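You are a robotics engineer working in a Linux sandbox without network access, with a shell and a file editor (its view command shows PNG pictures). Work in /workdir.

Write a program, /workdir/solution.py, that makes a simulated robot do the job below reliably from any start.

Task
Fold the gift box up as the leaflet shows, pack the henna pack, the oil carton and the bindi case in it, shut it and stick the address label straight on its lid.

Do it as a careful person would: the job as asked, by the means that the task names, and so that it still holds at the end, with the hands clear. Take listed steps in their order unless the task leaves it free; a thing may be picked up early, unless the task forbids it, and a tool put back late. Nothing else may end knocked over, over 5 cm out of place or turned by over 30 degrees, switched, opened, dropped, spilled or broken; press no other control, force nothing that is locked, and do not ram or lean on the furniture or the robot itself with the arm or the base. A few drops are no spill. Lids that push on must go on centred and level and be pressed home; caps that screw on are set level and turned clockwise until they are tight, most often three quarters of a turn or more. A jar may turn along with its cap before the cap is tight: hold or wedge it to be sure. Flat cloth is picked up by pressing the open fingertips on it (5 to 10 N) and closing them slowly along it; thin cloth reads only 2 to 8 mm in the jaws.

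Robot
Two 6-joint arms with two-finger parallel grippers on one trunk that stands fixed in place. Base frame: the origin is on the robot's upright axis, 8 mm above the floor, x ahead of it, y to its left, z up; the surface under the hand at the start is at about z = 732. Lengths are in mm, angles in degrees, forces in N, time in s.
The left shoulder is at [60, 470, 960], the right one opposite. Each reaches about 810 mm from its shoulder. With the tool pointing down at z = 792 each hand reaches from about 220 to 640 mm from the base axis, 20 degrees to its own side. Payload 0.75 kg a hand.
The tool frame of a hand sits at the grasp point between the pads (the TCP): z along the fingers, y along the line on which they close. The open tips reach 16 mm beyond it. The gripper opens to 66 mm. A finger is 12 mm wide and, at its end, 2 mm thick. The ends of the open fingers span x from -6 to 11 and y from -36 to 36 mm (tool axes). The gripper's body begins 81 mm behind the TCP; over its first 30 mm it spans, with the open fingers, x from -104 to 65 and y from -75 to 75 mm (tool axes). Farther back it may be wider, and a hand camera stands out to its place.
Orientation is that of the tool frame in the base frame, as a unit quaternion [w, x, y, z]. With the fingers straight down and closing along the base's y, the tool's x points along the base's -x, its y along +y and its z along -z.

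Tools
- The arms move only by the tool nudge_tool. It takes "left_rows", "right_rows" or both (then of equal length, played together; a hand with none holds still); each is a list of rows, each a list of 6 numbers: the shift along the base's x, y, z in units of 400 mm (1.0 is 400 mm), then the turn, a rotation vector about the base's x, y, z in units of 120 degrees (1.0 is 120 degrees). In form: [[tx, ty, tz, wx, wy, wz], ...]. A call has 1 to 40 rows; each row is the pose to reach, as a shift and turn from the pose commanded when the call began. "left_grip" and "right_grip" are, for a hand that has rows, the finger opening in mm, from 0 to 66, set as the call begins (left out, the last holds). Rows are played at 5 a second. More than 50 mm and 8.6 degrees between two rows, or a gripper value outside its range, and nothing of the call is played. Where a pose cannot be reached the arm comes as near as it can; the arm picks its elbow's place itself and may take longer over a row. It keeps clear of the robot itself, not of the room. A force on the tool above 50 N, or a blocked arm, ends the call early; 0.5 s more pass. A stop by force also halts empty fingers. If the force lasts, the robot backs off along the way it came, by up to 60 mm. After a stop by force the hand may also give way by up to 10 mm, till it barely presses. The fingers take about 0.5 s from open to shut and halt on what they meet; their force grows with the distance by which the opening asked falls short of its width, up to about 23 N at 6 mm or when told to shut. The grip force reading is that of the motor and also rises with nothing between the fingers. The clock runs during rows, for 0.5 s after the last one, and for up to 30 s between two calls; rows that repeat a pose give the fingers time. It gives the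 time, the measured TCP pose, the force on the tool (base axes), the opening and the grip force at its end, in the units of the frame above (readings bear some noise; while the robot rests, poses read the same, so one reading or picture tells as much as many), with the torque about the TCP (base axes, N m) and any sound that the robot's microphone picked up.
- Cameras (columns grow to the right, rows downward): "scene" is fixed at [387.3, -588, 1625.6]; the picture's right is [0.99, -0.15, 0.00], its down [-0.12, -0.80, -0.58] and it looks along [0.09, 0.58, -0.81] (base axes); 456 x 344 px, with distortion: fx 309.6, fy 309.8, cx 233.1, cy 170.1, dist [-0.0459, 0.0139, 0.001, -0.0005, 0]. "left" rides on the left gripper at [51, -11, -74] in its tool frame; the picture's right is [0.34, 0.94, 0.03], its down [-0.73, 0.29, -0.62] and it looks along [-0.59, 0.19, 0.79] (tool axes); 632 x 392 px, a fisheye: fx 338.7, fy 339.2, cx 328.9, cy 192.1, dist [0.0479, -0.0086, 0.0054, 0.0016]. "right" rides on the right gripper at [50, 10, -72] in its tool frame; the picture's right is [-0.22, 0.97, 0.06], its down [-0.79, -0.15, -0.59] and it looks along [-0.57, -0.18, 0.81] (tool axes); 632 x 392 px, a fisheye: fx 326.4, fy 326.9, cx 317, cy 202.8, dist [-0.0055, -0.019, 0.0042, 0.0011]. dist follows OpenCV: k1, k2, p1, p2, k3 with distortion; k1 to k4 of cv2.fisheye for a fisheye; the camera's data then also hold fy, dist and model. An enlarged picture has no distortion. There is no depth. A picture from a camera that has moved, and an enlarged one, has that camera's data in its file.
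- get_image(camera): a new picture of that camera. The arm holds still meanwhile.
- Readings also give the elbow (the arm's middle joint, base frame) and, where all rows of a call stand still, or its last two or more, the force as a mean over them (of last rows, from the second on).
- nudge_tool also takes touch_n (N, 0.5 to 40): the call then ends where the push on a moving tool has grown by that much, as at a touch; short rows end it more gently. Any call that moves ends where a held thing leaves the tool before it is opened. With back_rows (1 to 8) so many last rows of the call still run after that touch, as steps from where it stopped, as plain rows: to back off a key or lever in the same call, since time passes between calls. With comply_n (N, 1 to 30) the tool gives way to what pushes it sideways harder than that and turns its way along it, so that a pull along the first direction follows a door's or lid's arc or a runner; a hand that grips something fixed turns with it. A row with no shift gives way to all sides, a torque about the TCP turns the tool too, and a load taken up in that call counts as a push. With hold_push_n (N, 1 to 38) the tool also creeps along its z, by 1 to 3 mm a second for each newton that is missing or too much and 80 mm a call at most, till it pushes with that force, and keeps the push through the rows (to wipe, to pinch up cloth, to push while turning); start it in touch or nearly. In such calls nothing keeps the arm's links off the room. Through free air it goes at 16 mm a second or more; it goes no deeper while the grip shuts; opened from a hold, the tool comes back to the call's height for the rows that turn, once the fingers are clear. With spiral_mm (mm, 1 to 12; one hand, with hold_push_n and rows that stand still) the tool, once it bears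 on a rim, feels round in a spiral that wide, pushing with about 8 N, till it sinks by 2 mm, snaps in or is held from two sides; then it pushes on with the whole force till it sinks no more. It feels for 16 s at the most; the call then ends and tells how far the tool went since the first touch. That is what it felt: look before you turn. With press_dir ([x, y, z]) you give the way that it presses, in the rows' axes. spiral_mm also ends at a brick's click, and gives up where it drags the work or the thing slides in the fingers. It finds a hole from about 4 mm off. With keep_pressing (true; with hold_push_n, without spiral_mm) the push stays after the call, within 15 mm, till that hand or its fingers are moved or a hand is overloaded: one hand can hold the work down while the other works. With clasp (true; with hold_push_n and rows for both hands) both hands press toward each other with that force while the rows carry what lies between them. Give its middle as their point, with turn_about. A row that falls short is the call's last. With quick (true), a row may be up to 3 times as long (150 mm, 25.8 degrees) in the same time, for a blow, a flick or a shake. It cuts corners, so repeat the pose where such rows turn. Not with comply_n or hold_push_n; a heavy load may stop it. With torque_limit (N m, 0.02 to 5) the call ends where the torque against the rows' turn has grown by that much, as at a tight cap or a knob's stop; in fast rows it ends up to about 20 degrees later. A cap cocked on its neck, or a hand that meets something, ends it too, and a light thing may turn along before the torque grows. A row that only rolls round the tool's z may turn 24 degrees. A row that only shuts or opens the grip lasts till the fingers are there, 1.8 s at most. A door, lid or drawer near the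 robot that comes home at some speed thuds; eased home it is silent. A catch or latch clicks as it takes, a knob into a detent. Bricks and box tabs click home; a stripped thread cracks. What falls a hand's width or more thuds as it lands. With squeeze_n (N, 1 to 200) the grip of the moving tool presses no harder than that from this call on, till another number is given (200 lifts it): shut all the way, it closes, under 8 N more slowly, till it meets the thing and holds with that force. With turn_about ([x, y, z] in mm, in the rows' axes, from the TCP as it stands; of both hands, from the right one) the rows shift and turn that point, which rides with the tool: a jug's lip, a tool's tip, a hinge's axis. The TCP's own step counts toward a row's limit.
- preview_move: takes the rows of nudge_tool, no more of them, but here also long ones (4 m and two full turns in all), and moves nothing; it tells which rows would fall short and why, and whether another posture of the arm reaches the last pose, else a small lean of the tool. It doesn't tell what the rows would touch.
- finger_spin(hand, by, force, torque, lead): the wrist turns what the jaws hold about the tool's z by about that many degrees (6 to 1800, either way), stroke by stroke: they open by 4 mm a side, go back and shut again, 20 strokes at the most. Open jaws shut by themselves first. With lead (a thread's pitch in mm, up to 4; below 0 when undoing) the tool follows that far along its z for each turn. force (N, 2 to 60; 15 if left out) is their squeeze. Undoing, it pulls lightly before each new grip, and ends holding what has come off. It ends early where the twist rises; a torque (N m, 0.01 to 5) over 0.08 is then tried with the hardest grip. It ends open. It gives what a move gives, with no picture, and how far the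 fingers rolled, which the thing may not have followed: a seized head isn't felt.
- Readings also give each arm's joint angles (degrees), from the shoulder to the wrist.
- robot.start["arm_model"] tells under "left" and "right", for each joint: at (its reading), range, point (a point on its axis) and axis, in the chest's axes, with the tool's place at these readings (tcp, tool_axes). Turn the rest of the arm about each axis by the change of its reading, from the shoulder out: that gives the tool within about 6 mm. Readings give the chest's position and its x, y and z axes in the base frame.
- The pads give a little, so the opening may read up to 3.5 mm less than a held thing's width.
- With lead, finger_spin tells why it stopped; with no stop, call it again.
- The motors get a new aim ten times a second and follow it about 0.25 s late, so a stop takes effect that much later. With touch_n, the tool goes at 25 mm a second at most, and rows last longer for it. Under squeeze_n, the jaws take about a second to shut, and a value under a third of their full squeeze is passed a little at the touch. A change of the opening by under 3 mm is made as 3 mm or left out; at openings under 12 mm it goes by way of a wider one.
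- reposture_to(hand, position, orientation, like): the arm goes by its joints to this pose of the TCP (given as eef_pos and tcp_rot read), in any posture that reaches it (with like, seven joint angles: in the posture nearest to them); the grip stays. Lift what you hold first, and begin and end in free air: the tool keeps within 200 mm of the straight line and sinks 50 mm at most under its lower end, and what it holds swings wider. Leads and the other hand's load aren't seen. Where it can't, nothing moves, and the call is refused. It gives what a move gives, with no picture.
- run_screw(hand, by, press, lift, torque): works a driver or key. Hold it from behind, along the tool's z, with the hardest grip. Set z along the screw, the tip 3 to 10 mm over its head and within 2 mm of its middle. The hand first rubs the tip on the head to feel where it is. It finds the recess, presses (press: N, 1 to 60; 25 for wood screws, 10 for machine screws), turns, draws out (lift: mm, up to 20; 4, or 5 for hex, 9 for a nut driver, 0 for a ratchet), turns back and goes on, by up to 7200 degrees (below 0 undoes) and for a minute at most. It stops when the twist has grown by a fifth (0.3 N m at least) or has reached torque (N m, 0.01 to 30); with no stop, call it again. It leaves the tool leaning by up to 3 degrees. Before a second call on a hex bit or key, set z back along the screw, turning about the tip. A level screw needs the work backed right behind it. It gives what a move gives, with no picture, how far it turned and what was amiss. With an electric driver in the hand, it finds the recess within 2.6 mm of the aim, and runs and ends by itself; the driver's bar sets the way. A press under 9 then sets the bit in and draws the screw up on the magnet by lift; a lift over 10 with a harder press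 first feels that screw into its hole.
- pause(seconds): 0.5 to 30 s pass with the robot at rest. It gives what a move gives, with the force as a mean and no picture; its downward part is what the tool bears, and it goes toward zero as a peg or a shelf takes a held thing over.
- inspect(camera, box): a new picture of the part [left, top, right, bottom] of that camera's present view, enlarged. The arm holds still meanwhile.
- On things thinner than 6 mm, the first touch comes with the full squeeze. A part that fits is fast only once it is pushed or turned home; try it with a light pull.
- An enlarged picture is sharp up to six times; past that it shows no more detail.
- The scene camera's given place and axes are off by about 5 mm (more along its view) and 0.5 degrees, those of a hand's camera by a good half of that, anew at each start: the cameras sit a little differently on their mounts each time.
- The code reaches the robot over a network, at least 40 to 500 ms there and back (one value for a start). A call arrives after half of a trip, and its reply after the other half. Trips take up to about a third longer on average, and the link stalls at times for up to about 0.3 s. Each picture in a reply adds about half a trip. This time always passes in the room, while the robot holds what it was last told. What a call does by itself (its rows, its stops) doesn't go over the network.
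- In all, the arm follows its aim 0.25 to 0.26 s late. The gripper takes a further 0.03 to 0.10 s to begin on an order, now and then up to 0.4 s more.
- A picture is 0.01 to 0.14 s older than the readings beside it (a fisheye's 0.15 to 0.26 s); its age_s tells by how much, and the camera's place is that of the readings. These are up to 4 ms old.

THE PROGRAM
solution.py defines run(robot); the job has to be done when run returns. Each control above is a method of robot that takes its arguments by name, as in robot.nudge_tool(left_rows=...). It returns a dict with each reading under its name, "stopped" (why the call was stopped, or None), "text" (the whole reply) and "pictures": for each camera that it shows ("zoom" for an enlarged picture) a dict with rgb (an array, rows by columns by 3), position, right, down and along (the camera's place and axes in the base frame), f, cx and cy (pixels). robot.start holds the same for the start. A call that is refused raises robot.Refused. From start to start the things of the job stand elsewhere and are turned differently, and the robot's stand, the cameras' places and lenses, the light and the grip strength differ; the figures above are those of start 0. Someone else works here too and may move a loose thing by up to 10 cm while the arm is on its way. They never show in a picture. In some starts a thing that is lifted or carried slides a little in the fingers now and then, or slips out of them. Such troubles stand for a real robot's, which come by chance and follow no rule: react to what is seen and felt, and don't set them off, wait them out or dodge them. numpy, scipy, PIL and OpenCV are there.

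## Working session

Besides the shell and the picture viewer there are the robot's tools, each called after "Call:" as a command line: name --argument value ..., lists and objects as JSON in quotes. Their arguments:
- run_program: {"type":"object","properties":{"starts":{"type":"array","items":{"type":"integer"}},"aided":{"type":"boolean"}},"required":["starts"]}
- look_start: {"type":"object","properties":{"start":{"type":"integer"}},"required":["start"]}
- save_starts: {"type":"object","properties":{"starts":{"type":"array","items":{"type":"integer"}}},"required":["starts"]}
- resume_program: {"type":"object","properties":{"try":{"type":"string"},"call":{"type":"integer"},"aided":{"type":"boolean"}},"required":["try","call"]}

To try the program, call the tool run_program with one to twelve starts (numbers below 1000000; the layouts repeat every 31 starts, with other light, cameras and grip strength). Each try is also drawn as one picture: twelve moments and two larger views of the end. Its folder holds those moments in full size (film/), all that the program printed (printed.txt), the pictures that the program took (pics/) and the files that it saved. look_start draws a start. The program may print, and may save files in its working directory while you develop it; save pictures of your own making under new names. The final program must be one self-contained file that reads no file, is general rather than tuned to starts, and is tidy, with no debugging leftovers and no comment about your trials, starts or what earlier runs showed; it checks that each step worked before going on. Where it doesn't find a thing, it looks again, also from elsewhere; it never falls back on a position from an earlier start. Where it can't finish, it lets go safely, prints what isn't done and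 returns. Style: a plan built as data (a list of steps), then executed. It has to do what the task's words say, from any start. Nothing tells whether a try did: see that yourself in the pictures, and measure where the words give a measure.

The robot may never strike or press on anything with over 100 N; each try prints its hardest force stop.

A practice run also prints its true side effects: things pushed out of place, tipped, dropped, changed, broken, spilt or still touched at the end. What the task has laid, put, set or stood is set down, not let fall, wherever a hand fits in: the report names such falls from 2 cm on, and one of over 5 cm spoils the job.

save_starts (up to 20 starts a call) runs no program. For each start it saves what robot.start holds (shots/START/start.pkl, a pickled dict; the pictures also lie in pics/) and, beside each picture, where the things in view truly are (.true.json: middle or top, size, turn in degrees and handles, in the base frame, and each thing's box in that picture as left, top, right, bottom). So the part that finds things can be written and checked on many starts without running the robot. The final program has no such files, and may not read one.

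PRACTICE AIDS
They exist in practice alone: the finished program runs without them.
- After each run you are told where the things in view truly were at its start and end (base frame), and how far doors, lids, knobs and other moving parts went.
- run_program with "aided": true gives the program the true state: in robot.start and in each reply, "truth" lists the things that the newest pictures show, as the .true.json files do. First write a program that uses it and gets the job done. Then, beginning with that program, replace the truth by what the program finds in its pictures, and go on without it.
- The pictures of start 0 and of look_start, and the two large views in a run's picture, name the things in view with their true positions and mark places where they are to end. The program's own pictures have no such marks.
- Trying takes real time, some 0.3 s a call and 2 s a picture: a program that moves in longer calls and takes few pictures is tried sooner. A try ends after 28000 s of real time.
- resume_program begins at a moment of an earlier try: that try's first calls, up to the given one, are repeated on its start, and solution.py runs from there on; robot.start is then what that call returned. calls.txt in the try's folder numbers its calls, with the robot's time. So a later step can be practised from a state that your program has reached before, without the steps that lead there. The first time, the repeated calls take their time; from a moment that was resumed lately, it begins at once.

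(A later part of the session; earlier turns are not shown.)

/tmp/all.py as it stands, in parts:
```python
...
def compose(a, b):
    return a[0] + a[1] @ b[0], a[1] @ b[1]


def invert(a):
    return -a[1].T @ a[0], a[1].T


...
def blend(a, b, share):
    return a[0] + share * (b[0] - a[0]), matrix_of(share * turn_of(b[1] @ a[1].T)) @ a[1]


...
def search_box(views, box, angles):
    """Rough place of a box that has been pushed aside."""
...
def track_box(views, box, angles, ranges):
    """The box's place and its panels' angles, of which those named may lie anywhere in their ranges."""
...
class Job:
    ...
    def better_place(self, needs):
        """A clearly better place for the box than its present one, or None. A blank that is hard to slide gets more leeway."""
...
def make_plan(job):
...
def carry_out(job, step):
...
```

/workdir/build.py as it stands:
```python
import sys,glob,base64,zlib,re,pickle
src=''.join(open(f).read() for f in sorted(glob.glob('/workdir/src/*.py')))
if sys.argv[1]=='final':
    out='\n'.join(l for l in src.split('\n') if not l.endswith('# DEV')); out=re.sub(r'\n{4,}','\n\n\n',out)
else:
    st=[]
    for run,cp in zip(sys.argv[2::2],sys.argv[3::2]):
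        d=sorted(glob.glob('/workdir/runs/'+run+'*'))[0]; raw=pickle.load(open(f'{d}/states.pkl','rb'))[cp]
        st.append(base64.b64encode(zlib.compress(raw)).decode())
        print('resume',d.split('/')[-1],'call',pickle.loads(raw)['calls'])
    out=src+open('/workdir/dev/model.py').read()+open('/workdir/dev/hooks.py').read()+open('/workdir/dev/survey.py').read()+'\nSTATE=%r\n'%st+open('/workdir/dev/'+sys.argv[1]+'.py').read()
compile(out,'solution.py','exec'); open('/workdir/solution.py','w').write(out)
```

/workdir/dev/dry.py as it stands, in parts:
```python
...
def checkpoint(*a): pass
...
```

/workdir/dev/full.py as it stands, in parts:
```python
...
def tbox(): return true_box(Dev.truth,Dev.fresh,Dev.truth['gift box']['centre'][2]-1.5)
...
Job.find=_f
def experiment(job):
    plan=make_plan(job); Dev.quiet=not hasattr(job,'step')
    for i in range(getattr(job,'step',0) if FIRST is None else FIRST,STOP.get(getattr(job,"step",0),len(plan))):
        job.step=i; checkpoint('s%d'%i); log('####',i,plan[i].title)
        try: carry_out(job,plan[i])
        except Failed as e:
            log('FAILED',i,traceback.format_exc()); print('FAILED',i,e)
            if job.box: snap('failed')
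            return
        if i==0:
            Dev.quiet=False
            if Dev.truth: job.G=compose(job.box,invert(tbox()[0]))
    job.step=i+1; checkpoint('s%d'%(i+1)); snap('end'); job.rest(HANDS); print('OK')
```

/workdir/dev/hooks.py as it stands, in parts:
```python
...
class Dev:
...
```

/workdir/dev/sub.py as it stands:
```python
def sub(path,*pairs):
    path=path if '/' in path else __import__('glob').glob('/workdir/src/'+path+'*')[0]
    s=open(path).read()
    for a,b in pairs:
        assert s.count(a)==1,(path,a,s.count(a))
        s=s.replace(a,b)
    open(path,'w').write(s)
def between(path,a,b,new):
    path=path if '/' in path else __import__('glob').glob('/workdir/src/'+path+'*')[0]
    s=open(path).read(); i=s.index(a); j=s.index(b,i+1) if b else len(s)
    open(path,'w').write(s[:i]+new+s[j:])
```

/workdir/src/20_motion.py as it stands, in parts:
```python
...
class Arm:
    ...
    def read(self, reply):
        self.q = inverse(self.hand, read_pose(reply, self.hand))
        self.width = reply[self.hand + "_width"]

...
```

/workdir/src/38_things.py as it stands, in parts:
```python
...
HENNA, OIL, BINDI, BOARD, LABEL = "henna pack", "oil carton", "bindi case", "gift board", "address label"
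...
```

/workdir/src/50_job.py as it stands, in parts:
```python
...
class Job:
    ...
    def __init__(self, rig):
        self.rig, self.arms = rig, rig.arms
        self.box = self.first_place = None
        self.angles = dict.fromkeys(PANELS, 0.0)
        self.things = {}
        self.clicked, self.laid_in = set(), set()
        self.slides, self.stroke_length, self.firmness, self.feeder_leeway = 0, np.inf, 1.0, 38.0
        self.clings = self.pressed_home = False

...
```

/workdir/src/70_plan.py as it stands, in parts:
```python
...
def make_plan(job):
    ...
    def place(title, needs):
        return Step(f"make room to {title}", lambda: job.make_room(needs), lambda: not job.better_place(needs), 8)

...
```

```bash
cd /workdir; cat src/52_look.py src/54_place.py; ls runs/142_start183/pics | grep png | tr '\n' ' '
```

```text
    # ------------------------------------------------------------ looking

    def calibrate(self):
        """Learn both arms' errors and the table's height from pictures of the flat blank."""
        rig = self.rig
        blank = find_blank(rig)
        rig.move({hand: [rest_pose(hand)] for hand in HANDS}, 160)
        shots = {hand: survey_blank(rig, hand, blank) for hand in HANDS}
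        if min(map(len, shots.values())) < 7:
            raise Failed("too few pictures show the flat box")
        blank, misses = solve_calibration(rig, shots, blank)
        log("calibration", [len(s) for s in shots.values()], misses.round(1), blank[0], yaw_of(blank))  # DEV
        if np.sum(misses > 1.8) > 3:
            raise Failed("the pictures of the flat box disagree")
        for arm in self.arms.values():
            arm.learn_servo()
        self.box = self.first_place = blank

    def look_round(self, hand, target, distance):
        """Pictures of a place, each from as new a direction as the arm allows."""
        arm, obstacles, choices, rays = self.arms[hand], self.obstacles(), [], [vec(0, 0, 1)]
        bearing = atan2(*(target - shoulder(hand))[1::-1])
        for lean, tilt, roll in itertools.product(range(-30, 50, 15), range(-30, 31, 15), (-110, -70, -30, 10, 50, 90)):
            tip = viewpoint(self.rig, hand, target, rz(bearing) @ ry(lean) @ rx(tilt) @ rz(roll * SIDE[hand]) @ DOWN, distance)
            q, ray = arm.joints_for(tip), unit(target - compose(tip, self.rig.mounts[hand])[0])
            if (ray[2] < -0.72 and tip[0][2] > self.box[0][2] + 105 and abs(q[3]) < 80
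                    and arm.reaches(tip, 9) and clearance(tip, obstacles) > 30):
                choices.append((tip, q, ray))
        while choices:
            merits = [min(45, *(acos(ray @ other) for other in rays)) - 0.3 * acos(-ray[2]) - 0.06 * np.abs(q - arm.q).sum()
                      for _, q, ray in choices]
            tip, _, ray = choices.pop(int(np.argmax(merits)))
            rays.append(ray)
            self.travel(hand, tip, 105, grip=66)
            self.rig.move({hand: [tip]})
            yield self.rig.look(hand)

    def overview(self, hand, y):
        """Two pictures of the table on a hand's own side."""
        self.rest(hand)
        views = []
        for x, lean in ((250, 22), (380, 8)):
            self.rig.move({hand: [(vec(x, y * SIDE[hand], 1030), rz(-20 * SIDE[hand]) @ ry(lean) @ DOWN)]}, 160, {hand: 66}, 1)
            views.append(self.rig.look(hand))
        return views

    def likely_places(self, hand, name):
        """Where a thing was last seen, where a gift shows on the board, then where pictures from above suggest it."""
        if name in self.things:
            yield self.things.pop(name).pose[0]
        size, bottom = USUAL_SIZES[name], self.box[0][2] + {BOARD: 0, LABEL: FEEDER_HEIGHT}.get(name, USUAL_SIZES[BOARD][2])
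        if name not in (BOARD, LABEL):
            board = self.things[BOARD].pose[0]
            yield search_block(itertools.islice(self.look_round(hand, board, 270), 3), name, size, bottom, board, 120).pose[0]
        for y in (340, 220, 430):
            yield search_block(self.overview(hand, y), name, size, bottom, (430, (y - 40) * SIDE[hand]), 280).pose[0]

    def find(self, name):
        hand = "right" if name == LABEL else "left"
        for place in self.likely_places(hand, name):
            views, score = [], 0
            for view in itertools.islice(self.look_round(hand, place, 300 if name == BOARD else 210), 3):
                views.append(view)
                if len(views) > 1:
                    score, block = match_block(views, name, self.box[0][2], place)
                if score > 0.85:
                    break
            if score > (0.43 if name == BOARD else 0.55):
                self.things[name] = block
                return block
        raise Failed(f"the {name} is nowhere to be seen")

    def survey(self, expected, in_front=None):
        """Learn the box's place and its panels' angles from both sides and from the front; gives the pictures."""
        ranges = {name: (0, 92 if name == "lid" else 110) if name in expected else (angle - 10, angle + 10)
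                  for name, angle in self.angles.items()
                  if name in expected or (name in ("front", "back", "lid") and self.angles["back"] > 30)}
        angles = dict(self.angles, **expected)
        for hand in sorted(HANDS, key=lambda hand: -self.where(hand)[2]):
            self.stand_by(hand)
        self.rig.move({hand: [arm.goal] for hand, arm in self.arms.items()}, grips=dict.fromkeys(HANDS, 66), dwell=1)
        views = [self.rig.look(hand) for hand in HANDS]
        for hand in sorted(HANDS, key=lambda hand: hand != (in_front or self.near)):
            self.hover(hand, (-60, 45, 150), attitude(18, 5, -25), dwell=1)
            views.append(self.rig.look(hand))
            self.stand_by(hand)
            box, seen = track_box(views, self.box if len(views) == 3 else search_box(views, self.box, angles), angles, ranges)
            evidence = agreement(views, box, seen)
            log('  survey', len(views), '%.0f of %d' % (evidence.sum(), np.count_nonzero(evidence)))  # DEV
            if evidence.sum() > (0.35 if len(views) == 3 else 0.05) * np.count_nonzero(evidence):
                self.box, self.angles = box, seen
                return views
        raise Failed("the box does not look as it should")

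    def stands(self, expected, slack):
        """Whether panels are seen at the angles expected."""
        self.survey(expected)
        return all(abs(self.angles[name] - angle) <= slack for name, angle in expected.items())

    # ------------------------------------------------------------ making room

    def room(self, pose, low, high):
        """How far two sets of points in the box's frame keep from the gift board and from the label feeder."""
        board, feeder = self.things[BOARD], compose(self.things[LABEL].pose, (vec(32, 0, 0), np.eye(3)))
        return min((np.abs(apply(compose(invert(other), pose), points)) - half)[:, :2].max(1).min()
                   for other, half, points in ((board.pose, board.size / 2 + BOARD_RIM, low), (feeder, vec(71, 60, 0), high)))

    def better_place(self, needs):
        """A clearly better place for the box than its present one, or None. A blank that is hard to slide gets more leeway."""
        low, high = (np.vstack([edge_points(outline, 10)[0] * share for share in (0.6, 1)]) for outline in (needs.low, needs.high))
        footing = [(x, y, 0) for x, y in needs.footing]
        inland = np.array([rz(slant)[:, 0] for slant in sweep(-TABLE_SLANT, TABLE_SLANT, 1)]).T
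        table_edges = (apply(self.first_place, edge_points(OUTLINE, 5)[0]) @ inland).min(0)

        def cost(pose):
            (x, y, _), yaw, hand = pose[0], yaw_of(pose), needs.hand or nearer_hand(pose)
            stretch = np.linalg.norm(apply(pose, MIRROR[hand] @ needs.wrist) - shoulder(hand))
            overhang = (table_edges - apply(pose, footing) @ inland).max()
            faults = ((needs.xs[0] - x, 2.5), (x - needs.xs[1], 0.4), (needs.ys[0] - y, 1.5), (y - needs.ys[1], 1.5), (abs(y), 0.05),
                      (abs(yaw), 0.5), (abs(yaw + 2) - 6, 3), (stretch - 565, 1.5), (overhang - 3, 2.5),
                      (14 - self.room(pose, low, high), 3))
            return sum(weight * max(0, fault) for fault, weight in faults)

        places = itertools.product(range(339, 406, 6), range(-100, 101, 5), (-12, -8, -4, 0, 4))
        best = min(((vec(x, y, self.box[0][2]), rz(yaw)) for x, y, yaw in places),
                   key=lambda pose: cost(pose) + 0.1 * abs(pose[0][0] - 375))
        log('  place', best[0], round(yaw_of(best)), 'cost %.0f now %.0f' % (cost(best), cost(self.box)))  # DEV
        return best if cost(best) + 16 + (0 if self.clicked else 2 * self.slides ** 2) < cost(self.box) else None

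    def make_room(self, needs):
        self.survey({})
        start, place = self.box, self.better_place(needs)
        if place:
            (self.drag_box if self.clicked else self.slide_blank)(place)
            self.survey({})
            self.clings |= apart(start, self.box) < 0.35 * apart(start, place)

    def drag_box(self, place):
        """Draw the box to a place by a finished side wall."""
        hand = nearer_hand(blend(self.box, place, 0.5)) if "left" in self.clicked else "right"
        waypoint = self.take_wall(hand, 31)
        self.move(hand, [waypoint], 50, dwell=1, frame=place)
        self.box = place
        self.free_wall(hand)

    def roomiest_way(self, start, place):
        """Poses of the flat blank on its way to a place: straight, or round a corner where that keeps it clearer of things."""
        def cramped(way):
            length = sum(apart(a, b) for a, b in zip([start] + way, way))
            return length + sum(max(0, margin - self.room(pose, rim, rim)) ** 2 for pose in way)

        margin, berth = (18, 30) if self.clings else (14, 14)
        rim, corners = edge_points(OUTLINE, 8)[0], [blend(start, place, 0.5)]
        for (a, b), turned, wide in itertools.product(((start, place), (place, start)), (start, place), (0, -berth, berth)):
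            corners.append((vec(a[0][0], b[0][1] + wide, a[0][2]), turned[1]))
        return min(([blend(a, b, t) for a, b in ((start, corner), (corner, place)) for t in (0.25, 0.5, 0.75, 1)] for corner in corners),
                   key=cramped)

    def slide_blank(self, place):
        """Slide the flat blank: under the fingertips or, if it clings to the table, by two notches.

        Once the fingertips have dug in, the way is gone in short strokes.
        """
        start, way = self.box, self.roomiest_way(self.box, place)

        def spot(hand, pose, point, force):
            """The hand leans away from the body, and so that the arm stays stretched: a folded arm digs its fingertips in."""
            point, r, _ = self.placed(hand, at(point, attitude(roll=min(70, 100 - SIDE[hand] * yaw_of(pose)))), pose)
            ray = (point - shoulder(hand)) * (1, 1, 0)
            r = matrix_of(np.interp(np.linalg.norm(ray), (510, 650, 730), (8, -29, -44)) * np.cross(UP, unit(ray))) @ r
            r = ry(np.interp(point[0], (190, 268), (36, 0))) @ r
            return at(point - min(r[2] @ (x, y, 0) for x in (-5, 10) for y in (-2, 2)) * UP, r, push=-force * UP)

        def both(spots, speed, **options):
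            self.rig.move({hand: [spot(hand, *values) for values in spots] for hand in HANDS}, speed, **options)

        def stroke(first, poses):
            both([(first, landing, 0), (first, landing, force), (first, seat, force)], 30)
            both([(pose, seat, force) for pose in poses] + [(poses[-1], seat, share * force) for share in (1, 0.8, 0.6, 0.4, 0.2, 0)], 45)
            both([(poses[-1], seat + z * UP, 0) for z in (1, 2, 3, 7)], 100)

        landing, seat, force = (vec(109, 104, 0), vec(105.5, 88, 0), 5) if self.clings else (vec(30, 125, CARD), vec(30, 125, CARD), 8)
        both([(start, landing + z * UP, 0) for z in (105, 9)], 150, grips=dict.fromkeys(HANDS, 0))
        try:
            while way:
                count = max(1, sum(apart(self.box, pose) < self.stroke_length for pose in way))
                stroke(self.box, way[:count])
                self.box, way = way[count - 1], way[count:]
        except Failed:
            self.stroke_length = min(26, 0.7 * self.stroke_length)
            raise
        both([(place, seat + 72 * UP, 0)], 100)
        self.slides += 1
000_left.png 000_right.png 000_scene.png 002_right.png 006_left.png 009_left.png 011_left.png 014_left.png 016_left.png 018_left.png 021_left.png 023_left.png 026_left.png 028_left.png 032_right.png 035_right.png 037_right.png 040_right.png 042_right.png 045_right.png 047_right.png 050_right.png 052_right.png 055_right.png 060_left.png 062_left.png 066_left.png 070_left.png 073_left.png 077_right.png 079_right.png 083_right.png 087_right.png 092_left.png 093_right.png 095_right.png 110_left.png 111_right.png 113_left.png 117_right.png 144_left.png 145_right.png 148_left.png 151_right.png 
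```

View /workdir/runs/142_start183/film.png

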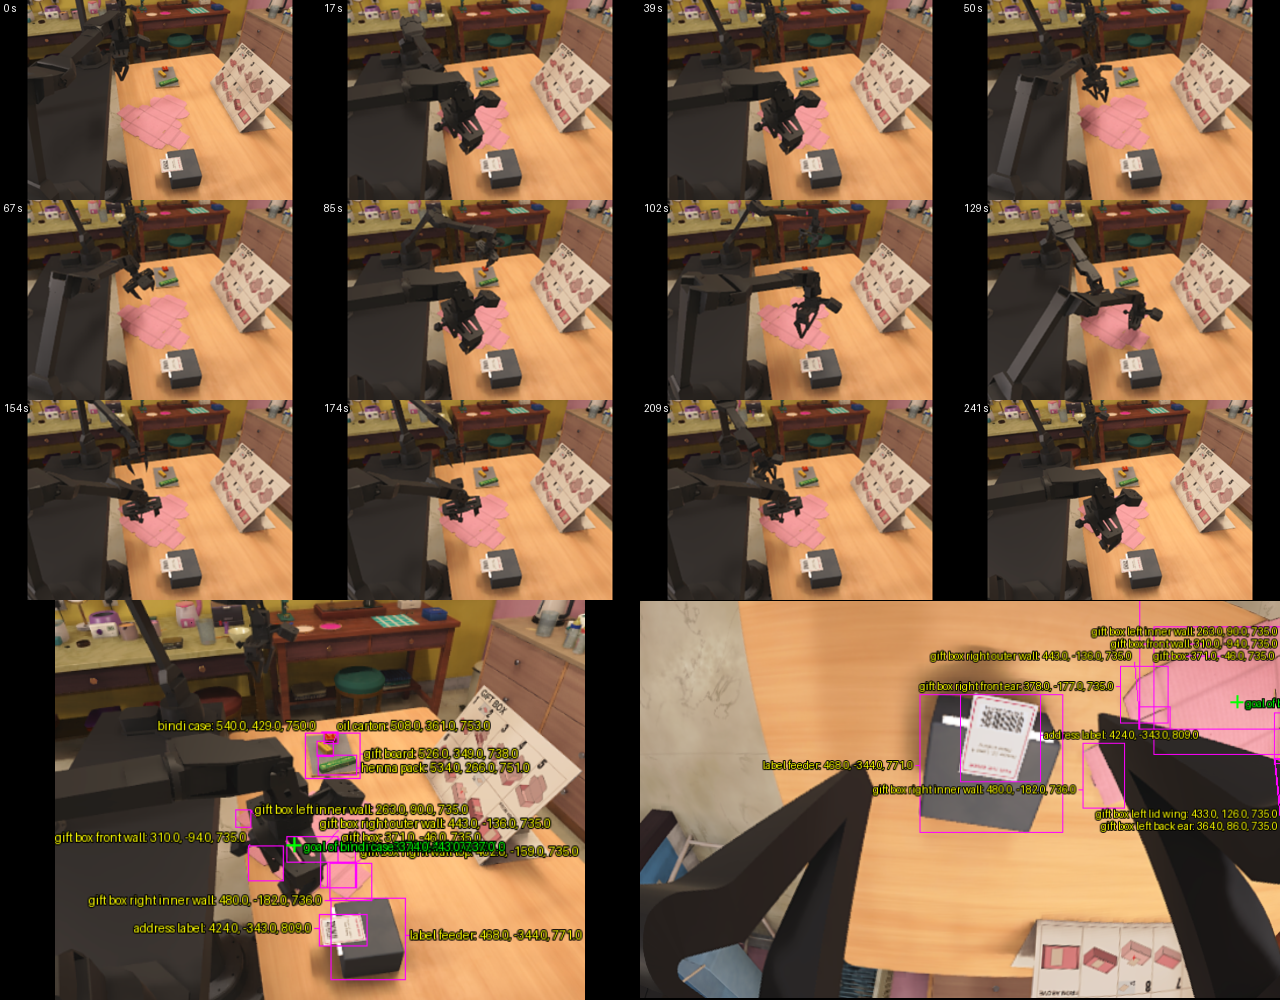

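```bash
cd /workdir && grep -n -A22 "def search_box" src/37_track.py; grep -n -A30 "def search_outline" src/30_vision.py;  grep -n -A14 "def search_blank" src/*.py; cat src/65_label.py; tail -42 runs/142_start179/calls.txt | cut -c1-200
```

```text
56:def search_box(views, box, angles):
57-    """Rough place of a box that has been pushed aside."""
58-    shifts = np.array(list(itertools.product(range(-120, 121, 6), range(-120, 121, 6), (0,))))
59-    images, found = [view.pinkness() for view in views], []
60-    for turn in range(-30, 31, 5):
61-        turned, scores = (box[0], rz(turn) @ box[1]), np.zeros(len(shifts))
62-        for view, image in zip(views, images):
63-            points, outward, _ = Edges(view, turned, angles).placed(turned, angles)
64-            inner, outer = (sample(image, view.project((points + d * outward)[::2] + shifts[:, None])) for d in (-5, 5))
65-            scores += np.nan_to_num(np.clip(inner - outer, -0.1, 0.1)).sum(1)
66-        found.append((scores.max(), scores.argmax(), turn))
67-    _, best, turn = max(found)
68-    return box[0] + shifts[best], rz(turn) @ box[1]
69-
70-
71-def refine_box(views, box, angles, free, reaches=(12, 8, 5, 3, 3)):
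72-    """Fit the box's place and the angles of the free panels to the nearest edges."""
73-    def state(x):
74-        changed = {name: angles.get(name, 0) + change for name, change in zip(free, np.clip(x[3:], -10, 10))}
75-        return (box[0] + vec(*x[:2], 0), rz(x[2]) @ box[1]), dict(angles, **changed)
76-
77-    x = np.zeros(3 + len(free))
78-    for reach in reaches:
128:def search_outline(shades, outline, height, yaws, cell, blur, near, radius):
129-    """Rough pose of a level outline inside which images are higher than around it; `shades` holds (view, image)."""
130-    points, normals = edge_points(outline, cell)
131-    half = int(np.linalg.norm(points, axis=1).max() / cell) + 2
132-    offsets = cell * np.arange(-(radius // cell) - half, radius // cell + half + 1)
133-    ground = np.stack(np.meshgrid(near[0] + offsets, near[1] + offsets, height, indexing="ij"), -1)[:, :, 0]
134-    total, found = 0, []
135-    for view, image in shades:
136-        seen = sample(image, view.project(ground))
137-        slopes = np.nan_to_num(np.dstack([ndi.gaussian_filter(seen, 0.7, order, truncate=2) for order in ((1, 0), (0, 1))]))
138-        total = total + slopes / (np.linalg.norm(slopes, axis=-1, keepdims=True) + 0.02)
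139-    total = cv2.GaussianBlur(total.astype(np.float32), (0, 0), blur)
140-    for yaw in yaws:
141-        template = np.zeros((2 * half + 1, 2 * half + 1, 2), np.float32)
142-        cells = np.round((points @ rz(yaw).T)[:, :2] / cell).astype(int) + half
143-        np.add.at(template, tuple(cells.T), -(normals @ rz(yaw).T)[:, :2])
144-        _, score, _, (j, i) = cv2.minMaxLoc(cv2.matchTemplate(total, template, cv2.TM_CCORR))
145-        found.append((score, i + half, j + half, yaw))
146-    _, i, j, yaw = max(found)
147-    return ground[i, j], rz(yaw)
148-
149-
150-# ---------------------------------------------------------------- the flat blank
151-
152-CARD = 3.0
153-HALF_OUTLINE = [
154-    (-93.8, 0), (-94.6, 3.8), (-96.7, 7.1), (-100, 9.2), (-103.7, 10), (-103.7, 85), (-101.6, 85), (-100, 106.7),
155-    (-85.9, 131.4), (-58.3, 131.4), (-54.3, 127.4), (-52.3, 127.4), (-52.3, 141.4), (-48.4, 141.4), (-45.4, 197.5),
156-    (-8, 197.5), (-7, 200.2), (7, 200.2), (8, 197.5), (45.4, 197.5), (48.4, 141.4), (52.3, 141.4), (52.3, 127.4),
157-    (54.3, 127.4), (58.3, 131.4), (85.9, 131.4), (100, 106.7), (101.6, 85), (103.5, 85), (103.5, 77), (105.8, 77),
158-    (108.8, 88.5), (118, 100), (133, 111.8), (148.5, 120), (181.5, 120), (196.1, 77), (203, 77), (203, 72), (229, 72),
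src/30_vision.py:163:def search_blank(view, height):
src/30_vision.py-164-    pink = view.pinkness()
src/30_vision.py-165-    above_table = 3 * np.maximum(pink, np.nanpercentile(pink, 20))
src/30_vision.py-166-    return search_outline([(view, above_table)], OUTLINE, height, range(-75, 76, 3), 4.0, 2.0, (380, 0), 320)
src/30_vision.py-167-
src/30_vision.py-168-
src/30_vision.py-169-def blank_contrast(view, seen):
src/30_vision.py-170-    """How much pinker the flat blank is than the table beside it."""
src/30_vision.py-171-    points, normals = edge_points(OUTLINE)
src/30_vision.py-172-    inner, outer = (sample(view.pinkness(), view.pixels(apply(seen, points + reach * normals))) for reach in (-5, 5))
src/30_vision.py-173-    return np.nanmedian(inner - outer)
src/30_vision.py-174-
src/30_vision.py-175-
src/30_vision.py-176-def fit_blank(view, guess, reaches=(30, 20, 12, 7, 4, 3)):
src/30_vision.py-177-    """The flat blank's pose in the camera's frame, and how many outline points agree with it."""

    # ------------------------------------------------------------ the label

    @staticmethod
    def hook(point, lean, width=66, angle=0):
        """The nearer fingertip under the label's end. Till the label has risen, the other finger must stay above the feeder."""
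        depth = np.interp(angle, (25, 58), (min(10, 66 * sin(lean) - 3), 10))
        return at(point, attitude(lean, 0, -90), (2, -width / 2, -depth))

    def go_over_label(self):
        """Gives the frame of the feeder's edge, and the most that the robot's body lets the hand lean there."""
        edge = compose(self.find(LABEL).pose, (vec(-15, 0, 0), np.eye(3)))
        self.travel("right", self.placed("right", self.hook((-20, 0, 45), 9), edge), 105)
        for lean in (15, 12, 9, 7):
            hooking, pinching = self.hook((-34, 0, 0), lean), self.hook((-15, 0, 16), lean, 0, 58)
            if self.rig.would_reach("right", [self.placed("right", waypoint, edge) for waypoint in (hooking, pinching)]):
                return edge, lean
        return edge, 5

    def nudge_feeder(self, edge, distance):
        """Ease the feeder away from the robot's body, with the open fingers astride its farther front corner."""
        side = np.copysign(1, yaw_of(edge))

        def spot(x, z, force=0.0):
            return at((x - 6, 50 * side, z), rz(28 * side) @ attitude(-6, 0, -90), (2, -33, 0), (force, 0, 0))

        self.move("right", [spot(-12, 45)], grip=66, dwell=2, frame=edge)
        self.move("right", [spot(-12, -14), spot(-2, -14), spot(0, -14, 11), spot(distance, -14, 11)], 25, frame=edge)
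        self.move("right", [spot(distance - 12, z) for z in (-14, 45)], 40, frame=edge)

    def peel_label(self):
        """Hook the label's free end upward with one fingertip, pinch it and peel it off the feeder."""
        self.rest(HANDS)
        hinge, (edge, lean) = Hinge((0, 0, 0), (-1, 0, 0)), self.go_over_label()
        if lean < 9 and self.feeder_leeway > 8:
            self.nudge_feeder(edge, self.feeder_leeway)
            before, (edge, lean) = edge, self.go_over_label()
            self.feeder_leeway -= np.linalg.norm(edge[0] - before[0])
        self.move("right", [self.hook((-31, 0, z), lean) for z in (25, 1)], 60, dwell=1, frame=edge)
        self.move("right", [self.hook(hinge.behind(a, 23 - a / 40, 0), lean, 66, a) for a in sweep(0, 58)], 25, dwell=1, frame=edge)
        for width, dwell in ((44, 0), (22, 0), (0, 4)):
            self.move("right", [self.hook(hinge.behind(58, 21.5, 0), lean, width, 58)], 55, width, dwell, edge)
        self.move("right", [self.hook(point, lean, 0, 58) for point in ((0, 0, 45), (15, 0, 75), (25, 0, 110))], 30, frame=edge)

    def holds_label(self):
        """Hold the label aslant over the lid, and see with the other hand's camera how it sits in the fingers."""
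        self.things.pop(LABEL, None)
        over = self.placed("right", at((0, 0, LID_HEIGHT + 58), attitude(42, 0, -90)))
        self.travel("right", over, 150)
        self.rig.move({"right": [over]}, dwell=1)
        guess = Block(LABEL, (apply(self.arms["right"].tip, (2, 0, 22.6)), self.box[1] @ ry(48)), USUAL_SIZES[LABEL])
        views = []
        for point, r in (((45, 105, 140), attitude(-12, 25, -105)), ((90, 85, 150), attitude(-12, 18, -130))):
            self.move("left", [at(point, r)], 150, grip=66, dwell=1)
            views.append(self.rig.look("left"))
        self.stand_by("left")
        label, shares = fit_block(views, guess, (4, 4, 0.01, 0.01, 4, 8, 0.01, 0.01, 0.01), (30, 20, 12, 8, 5, 4))
        log('  in hand', shares, apply(invert(guess.pose), label.pose[0]), turn_of(guess.pose[1].T @ label.pose[1]))  # DEV
        if shares.mean() > 0.42:
            self.things[LABEL] = label
        return LABEL in self.things

    def stick_label(self):
        """Set the label's far end on the lid, lay it down, pin that end, let go and press the rest on."""
        hinge, (centre, axes) = Hinge((LID_MIDDLE + 37, 0, LID_HEIGHT), (-1, 0, 0)), self.things[LABEL].pose
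        pinch, r = self.unplaced("right", self.arms["right"].tip, (centre, axes))
        r = ry(48) @ rz(atan2(r[1, 2], r[0, 2])) @ ry(-48) @ attitude(42, 0, -90)
        path = [hinge.behind(a, 39 - pinch[0] - (48 - a) / 20, 0) + (0, pinch[1], 0) for a in sweep(48, 8)]
        self.move("right", [at(point, r) for point in [path[0] + 8 * UP] + path], 30)
        pressing, edge = attitude(-10, 55, -90), (10, 0, 0)

        def press(x, above=0.0, force=0.0):
            return at((LID_MIDDLE + x, 0, LID_HEIGHT + above), pressing, edge, -force * UP)

        self.move("left", [at((25, 120, 130), pressing, edge), press(27, 10)], 140, grip=0)
        self.move("left", [press(27), press(27, 0, 7)], 30, dwell=2)
        self.move("right", [at(path[-1], r, (0, -5, 0))], 30, grip=10, dwell=2)
        self.move("right", [at(path[-1] + shift, r, (0, -5, 0)) for shift in ((-20, 0, 6), (-25, 20, 40))], 35)
        self.stand_by("right")
        for x in sweep(32, -32, 13):
            self.move("left", [press(x, 12), press(x), press(x, 0, 6), press(x, 0, 6), press(x), press(x, 12)], 40)

    def label_sits(self):
        """Whether the label is seen to lie straight in the middle of the lid."""
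        self.survey({"lid": 91})
        self.rest("right")
        views = list(itertools.islice(self.look_round("left", apply(self.box, (LID_MIDDLE, 0, LID_HEIGHT)), 210), 2))
        guess = search_block(views, LABEL, USUAL_SIZES[LABEL], self.box[0][2] + LID_HEIGHT, self.box[0], 60)
        label, shares = fit_block(views, guess, (4, 4, 1, 1, 2, 5, 0.01, 0.01, 0.01), (6, 4, 4))
        position, _ = pose = compose(invert(self.box), label.pose)
        log('  label', shares, position, yaw_of(pose))  # DEV
        return shares.mean() > 0.5 and np.hypot(position[0] - LID_MIDDLE, position[1]) < 15 and abs(wrap(yaw_of(pose), 180)) < 8
713 1475.6 s nudge_tool
714 1480.6 s nudge_tool
715 1486.0 s nudge_tool
716 1487.0 s nudge_tool
717 1488.5 s nudge_tool
718 1488.6 s get_image
719 1490.5 s nudge_tool
720 1490.5 s get_image
721 1492.9 s nudge_tool
722 1493.7 s nudge_tool
723 1493.8 s get_image
724 1497.4 s nudge_tool
725 1498.1 s nudge_tool
726 1498.2 s get_image
727 1504.5 s nudge_tool
728 1504.6 s preview_move
729 1504.7 s preview_move
730 1504.8 s preview_move
731 1504.8 s preview_move
732 1507.0 s nudge_tool
733 1512.5 s nudge_tool
734 1513.5 s nudge_tool
735 1514.5 s nudge_tool
736 1516.0 s nudge_tool
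737 1517.0 s nudge_tool
738 1517.9 s nudge_tool
739 1519.5 s nudge_tool
740 1525.3 s nudge_tool
741 1526.7 s nudge_tool
742 1530.9 s nudge_tool
743 1530.9 s get_image
744 1532.7 s nudge_tool
745 1532.8 s get_image
746 1535.0 s nudge_tool
747 1536.0 s nudge_tool
748 1537.0 s nudge_tool
749 1538.6 s nudge_tool
750 1539.5 s nudge_tool
751 1540.5 s nudge_tool
752 1542.1 s nudge_tool
753 1547.3 s nudge_tool
754 1552.5 s nudge_tool
```

```bash
cd /workdir && python3 - <<'E'
exec(open('/workdir/dev/sub.py').read())
sub('37',('for turn in range(-30, 31, 5):','for turn in range(-45, 46, 5):'))
sub('52',('self.box = self.first_place = blank','self.box = self.first_place = self.last_seen = blank'),
('''            box, seen = track_box(views, self.box if len(views) == 3 else search_box(views, self.box, angles), angles, ranges)
''','''            guess = self.box if len(views) == 3 else search_box(views, blend(self.last_seen, self.box, 0.5), angles)
            box, seen = track_box(views, guess, angles, ranges)
'''),
('self.box, self.angles = box, seen\n                return views','self.box, self.last_seen, self.angles = box, box, seen\n                return views'))
sub('50',('self.box = self.first_place = None','self.box = self.first_place = self.last_seen = None'))
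sub('54',('''    def make_room(self, needs):
''','''    def has_room(self, needs):
        return self.box is self.last_seen and not self.better_place(needs)

    def make_room(self, needs):
'''))
sub('70',('lambda: not job.better_place(needs), 8','lambda: job.has_room(needs), 8'))
s=open('dev/full.py').read()
open('dev/peelx.py','w').write(s+'''
def experiment(job):
    Dev.quiet=True; plan=make_plan(job); carry_out(job,plan[0]); job.G=compose(job.box,invert(tbox()[0])); carry_out(job,plan[1]); carry_out(job,plan[2]); Dev.quiet=False
    job.step=28; checkpoint('p')
    if job.things[LABEL].pose[0][0]<300: carry_out(job,plan[28]._replace(tries=1))
    else: carry_out(job,plan[3]); carry_out(job,plan[4])
''')
E
python3 build.py peelx
```

```text
(no output)
```

Call:
run_program --starts '[179,183]' --aided true

```text
start 179: the program ran to its end; ended at 157 s after 98 calls; force stops 1, the hardest at 51 N; side effects: none; picture: runs/143_start179/film.png
truly, at the start (base frame, mm): gift box middle [281.0, 26.0, 737.0], turned -84.0 degrees; henna pack middle [400.0, 220.0, 753.0], turned -1.0 degrees; gift box inside top [285.0, 26.0, 739.0], turned -84.0 degrees; oil carton middle [406.0, 306.0, 755.0], turned -24.0 degrees; bindi case middle [411.0, 381.0, 752.0], turned -44.0 degrees; address label middle [242.0, -374.0, 811.0], turned -79.0 degrees; gift board middle [404.0, 321.0, 740.0], turned -175.0 degrees; gift box right outer wall middle [292.0, -88.0, 737.0], turned to -0.0 degrees (shut 90.0, open 0.0); gift box right wall top middle [295.0, -118.0, 737.0], turned to -0.0 degrees (shut 90.0, open 0.0); gift box right front ear middle [215.0, -88.0, 737.0], turned to -0.0 degrees (shut 90.0, open 0.0); gift box right inner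 wall middle [298.0, -147.0, 737.0], turned to -0.0 degrees (shut 90.0, open 0.0); gift box right back ear middle [367.0, -73.0, 737.0], turned to 0.0 degrees (shut 90.0, open 0.0); gift box left lid wing middle [426.0, 137.0, 737.0], turned to 0.0 degrees (shut 90.0, open 0.0); gift box left back ear middle [347.0, 140.0, 737.0], turned to 0.0 degrees (shut 90.0, open 0.0); gift box front wall middle [203.0, 19.0, 737.0], turned to 0.0 degrees (shut 90.0, open 0.0); gift box back wall middle [359.0, 34.0, 737.0], turned to -0.0 degrees (shut 90.0, open 0.0)
truly, at the end (base frame, mm): gift box middle [281.0, 26.0, 737.0], turned -84.0 degrees; henna pack middle [400.0, 220.0, 753.0], turned -1.0 degrees; gift box inside top [285.0, 26.0, 739.0], turned -84.0 degrees; oil carton middle [406.0, 306.0, 755.0], turned -24.0 degrees; bindi case middle [411.0, 381.0, 752.0], turned -44.0 degrees; address label middle [243.0, -374.0, 811.0], turned -79.0 degrees; gift box front wall middle [203.0, 19.0, 737.0], turned to 0.0 degrees (shut 90.0, open 0.0); gift box left inner wall middle [264.0, 199.0, 737.0], turned to -0.0 degrees (shut 90.0, open 0.0); gift box left wall top middle [267.0, 170.0, 737.0], turned to -0.0 degrees (shut 90.0, open 0.0); gift box back wall middle [359.0, 34.0, 737.0], turned to -0.0 degrees (shut 90.0, open 0.0); gift box left outer wall middle [270.0, 141.0, 737.0], turned to -0.0 degrees (shut 90.0, open 0.0); gift box right outer wall middle [292.0, -88.0, 737.0], turned to -0.0 degrees (shut 90.0, open 0.0); gift box left front ear middle [194.0, 125.0, 737.0], turned to -0.0 degrees (shut 90.0, open 0.0); gift box right front ear middle [215.0, -88.0, 737.0], turned to -0.0 degrees (shut 90.0, open 0.0); gift box right back ear middle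 [367.0, -73.0, 737.0], turned to 0.0 degrees (shut 90.0, open 0.0); gift box left back ear middle [347.0, 140.0, 737.0], turned to 0.0 degrees (shut 90.0, open 0.0)
truly, parts that move: gift box right outer wall turns from 90 (shut) to 0 (open) degrees: -0 at the start, -0 to -0 on the way, -0 at the end; gift box right wall top turns from 90 (shut) to 0 (open) degrees: -0 at the start, -0 to -0 on the way, -0 at the end; gift box right front ear turns from 90 (shut) to 0 (open) degrees: -0 at the start, -0 to -0 on the way, -0 at the end; gift box right inner wall turns from 90 (shut) to 0 (open) degrees: -0 at the start, -0 to -0 on the way, -0 at the end; gift box right back ear turns from 90 (shut) to 0 (open) degrees: 0 at the start, 0 to 0 on the way, 0 at the end; gift box left lid wing turns from 90 (shut) to 0 (open) degrees: 0 at the start, 0 to 0 on the way, 0 at the end; gift box left back ear turns from 90 (shut) to 0 (open) degrees: 0 at the start, 0 to 0 on the way, 0 at the end; gift box front wall turns from 90 (shut) to 0 (open) degrees: 0 at the start, 0 to 0 on the way, 0 at the end
Trouble at 'peel the label off its feeder': a hand ran into something.
heck failed")
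<run_path>.Failed: its check failed

start 183: the program ran to its end; ended at 265 s after 135 calls; force stops 0; side effects: none; picture: runs/143_start183/film.png
truly, at the start (base frame, mm): gift box middle [379.0, -63.0, 735.0], turned -45.0 degrees; henna pack middle [534.0, 266.0, 751.0], turned 18.0 degrees; gift box inside top [382.0, -60.0, 737.0], turned -45.0 degrees; oil carton middle [508.0, 361.0, 753.0], turned -66.0 degrees; bindi case middle [540.0, 429.0, 750.0], turned -88.0 degrees; address label middle [424.0, -343.0, 809.0], turned -92.0 degrees; gift box left front ear middle [249.0, -40.0, 735.0], turned to -0.0 degrees (shut 90.0, open 0.0); gift box front wall middle [324.0, -117.0, 735.0], turned to 0.0 degrees (shut 90.0, open 0.0); gift box left outer wall middle [298.0, 19.0, 735.0], turned to -0.0 degrees (shut 90.0, open 0.0); gift box left wall top middle [277.0, 40.0, 735.0], turned to -0.0 degrees (shut 90.0, open 0.0); gift box left inner wall middle [257.0, 61.0, 735.0], turned to -0.0 degrees (shut 90.0, open 0.0); gift box left back ear middle [358.0, 67.0, 735.0], turned to 0.0 degrees (shut 90.0, open 0.0); gift box right front ear middle [400.0, -193.0, 735.0], turned to -0.0 degrees (shut 90.0, open 0.0); gift box back wall middle [435.0, -8.0, 735.0], turned to -0.0 degrees (shut 90.0, open 0.0); gift box right outer wall middle [460.0, -144.0, 735.0], turned to -0.0 degrees (shut 90.0, open 0.0); gift box right wall top middle [481.0, -166.0, 735.0], turned to -0.0 degrees (shut 90.0, open 0.0)
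truly, at the end (base frame, mm): gift box middle [373.0, 38.0, 735.0], turned -90.0 degrees; henna pack middle [534.0, 266.0, 751.0], turned 18.0 degrees; gift box inside top [377.0, 38.0, 737.0], turned -90.0 degrees; oil carton middle [508.0, 361.0, 753.0], turned -66.0 degrees; bindi case middle [540.0, 429.0, 750.0], turned -88.0 degrees; address label middle [424.0, -343.0, 809.0], turned -92.0 degrees; gift box right inner wall middle [372.0, -136.0, 736.0], turned to -0.0 degrees (shut 90.0, open 0.0); gift box left inner wall middle [374.0, 211.0, 736.0], turned to -0.0 degrees (shut 90.0, open 0.0); gift box right wall top middle [372.0, -107.0, 736.0], turned to 0.1 degrees (shut 90.0, open 0.0); gift box left wall top middle [374.0, 182.0, 735.0], turned to 0.1 degrees (shut 90.0, open 0.0); gift box right outer wall middle [372.0, -77.0, 735.0], turned to 0.1 degrees (shut 90.0, open 0.0); gift box left outer wall middle [374.0, 153.0, 735.0], turned to 0.1 degrees (shut 90.0, open 0.0); gift box right front ear middle [298.0, -69.0, 746.0], turned to 0.0 degrees (shut 90.0, open 0.0); gift box left front ear middle [300.0, 145.0, 746.0], turned to 0.0 degrees (shut 90.0, open 0.0); gift box right back ear middle [449.0, -70.0, 735.0], turned to 0.1 degrees (shut 90.0, open 0.0); gift box left back ear middle [451.0, 144.0, 735.0], turned to 0.1 degrees (shut 90.0, open 0.0)
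truly, parts that move: gift box left front ear turns from 90 (shut) to 0 (open) degrees: -0 at the start, -0 to -0 on the way, 0 at the end; gift box front wall turns from 90 (shut) to 0 (open) degrees: 0 at the start, 0 to 53.2 on the way, 24.9 at the end; gift box left outer wall turns from 90 (shut) to 0 (open) degrees: -0 at the start, -0 to 0.1 on the way, 0.1 at the end; gift box left wall top turns from 90 (shut) to 0 (open) degrees: -0 at the start, -0 to 0.1 on the way, 0.1 at the end; gift box left inner wall turns from 90 (shut) to 0 (open) degrees: -0 at the start, -0 to -0 on the way, -0 at the end; gift box left back ear turns from 90 (shut) to 0 (open) degrees: 0 at the start, 0 to 0.1 on the way, 0.1 at the end; gift box right front ear turns from 90 (shut) to 0 (open) degrees: -0 at the start, -0 to -0 on the way, 0 at the end; gift box back wall turns from 90 (shut) to 0 (open) degrees: -0 at the start, -0 to -0 on the way, 0 at the end
```

```bash
cd /workdir && sed -n '/checkpoint p/,$p' runs/143_start179/log.txt | grep -v "^  File\|^    " | cut -c1-230 | head -24; grep -E "seen|survey|place|TROUBLE|CHECK" runs/143_start183/log.txt | cut -c1-150; python3 - <<'E'
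import pickle
R=pickle.load(open('/workdir/runs/143_start179/rec.pkl','rb'))
for r in R:
    if r['o']['stopped']: print(r['call'],r['o']['text'])
E
```

```text
== checkpoint p call 70 t 103 cpu 5 box[281, 26, 737] y6 t0 
#71 L [77 349 263] e[-0.5 -0.6 1.3] F[4 -2 1] w66 | box[281,26,737] y6 t0 
#72 R [10 -408 263] e[-0.1 0.4 0.8] F[3 2 2] w66 |  
  match address label [0.99] [78.12 55.46  0.2 ]
  found address label err [ 3.3 -1.1 -2. ] 0.2 [0.1 0.5 0.2]
#79 R [-76 -393 137] e[0.5 0.6 1.8] F[2 2 -0] w66 |  
#84 R [-71 -459 115] e[-0.1 1.2 -2.1] F[-3 1 0] w66 |  
#85 R [-22 -454 56] e[-36.7 -2.6 -3.5] F[1 0 2] w66 |  ['stops so far: 1, the hardest at 51 N', 'stopped in row 25 (right hand): the force on the tool passed its limit']
TROUBLE Traceback (most recent call last):
<run_path>.Failed: a hand ran into something

#86 L [76 350 267] e[-0.6 0.3 1.1] F[1 0 -3] w66 |  ['stops so far: 1, the hardest at 51 N']
#87 L [76 350 268] e[-0.7 0.3 1.1] F[-0 -1 -2] w66 |  ['stops so far: 1, the hardest at 51 N']
#88 L [76 350 309] e[0.5 -0.4 1.6] F[1 -0 -2] w66 |  ['stops so far: 1, the hardest at 51 N']
#89 R [-58 -457 55] e[-0.1 0.2 1.7] F[-2 1 -5] w66 |  ['stops so far: 1, the hardest at 51 N']
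#90 R [-58 -457 56] e[0.5 -0.2 2.1] F[-2 -0 -4] w66 |  ['stops so far: 1, the hardest at 51 N']
#91 R [-49 -458 96] e[2.7 0.2 2.5] F[1 -0 -2] w66 |  ['stops so far: 1, the hardest at 51 N']
#92 R [-0 -0 151] e[-1.1 0.1 -3.4] F[-1 -5 0] w66 |  ['stops so far: 1, the hardest at 51 N']
#93 R [-0 -0 110] e[-1.5 0.4 -2.3] F[0 1 2] w66 |  ['stops so far: 1, the hardest at 51 N']
#94 L [45 105 140] e[-0.4 0.2 -1.1] F[-2 3 1] w66 |  ['stops so far: 1, the hardest at 51 N']
#96 L [90 85 150] e[-1.9 -0.1 -0.9] F[-4 4 1] w66 |  ['stops so far: 1, the hardest at 51 N']
#98 L [-15 175 125] e[0.3 -0.8 1.3] F[3 -3 -1] w66 |  ['stops so far: 1, the hardest at 51 N']
  in hand [0.38 0.  ] [-15.92 -28.6    0.  ] [ -0.   -43.57  -4.01]
CHECK FAILED peel the label off its feeder
  survey 3 493 of 510
  seen [377. -64.] 44.3 err [-0.7 -1. ] -0.1 
  place [375.    40.   734.71] 0 cost 2 now 346
  survey 3 -235 of 501
  survey 4 605 of 664
  seen [368. -45.] 38.6 err [-0.4  0.7] 0.0 
  place [375.    40.   734.71] 0 cost 2 now 315
CHECK FAILED make room to fold
  survey 3 494 of 515
  seen [368. -47.] 38.6 err [-0.4 -1. ] 0.1 
  place [375.    40.   734.71] 0 cost 2 now 319
  survey 3 488 of 515
  seen [372.  37.] -0.6 err [-1.2 -0.1] 0.0 
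  place [375.    40.   734.71] 0 cost 2 now 2
  survey 3 483 of 512
  seen [371.  37.] -0.7 err [-1.4  0.4] -0.0 F 24/25
85 clock: 134.5
left_eef_pos: [322.4, 382.4, 1017.9]
left_tcp_rot: [-0.018, 0.161, 0.987, -0.014]
left_contact_force: [-0.4, -0.8, 0.0]
left_ft_torque: [0.04, 0.07, 0.04]
left_width: 65.9
left_gripper_force: 0.1
left_joint angles: [17.2, -13.7, 0.0, 112.9, 1.8, 82.7, -1.7]
left_elbow: [48.2, 473.9, 1266.0]
right_eef_pos: [267.2, -433.2, 804.9]
right_tcp_rot: [-0.07, -0.594, 0.798, 0.069]
right_contact_force: [0.9, 0.2, 1.8]
right_ft_torque: [0.05, 0.16, 0.02]
right_width: 65.9
right_gripper_force: 0.0
right_joint angles: [7.3, 5.2, 0.0, 142.2, 4.3, 43.7, -69.5]
right_elbow: [146.0, -459.0, 1253.0]
right joints allow a turn about the tool's z of: [240.0, -100.0]
chest position: [0.0, -0.2, 960.3]
chest axes: [[1.0, 0.0002, 0.0001], [-0.0002, 1.0, 0.0], [-0.0001, 0.0, 1.0]]
stops so far: 1, the hardest at 51 N
stopped in row 25 (right hand): the force on the tool passed its limit at 51 N (the readings are from after the stop); the commanded pose is now the measured one
```

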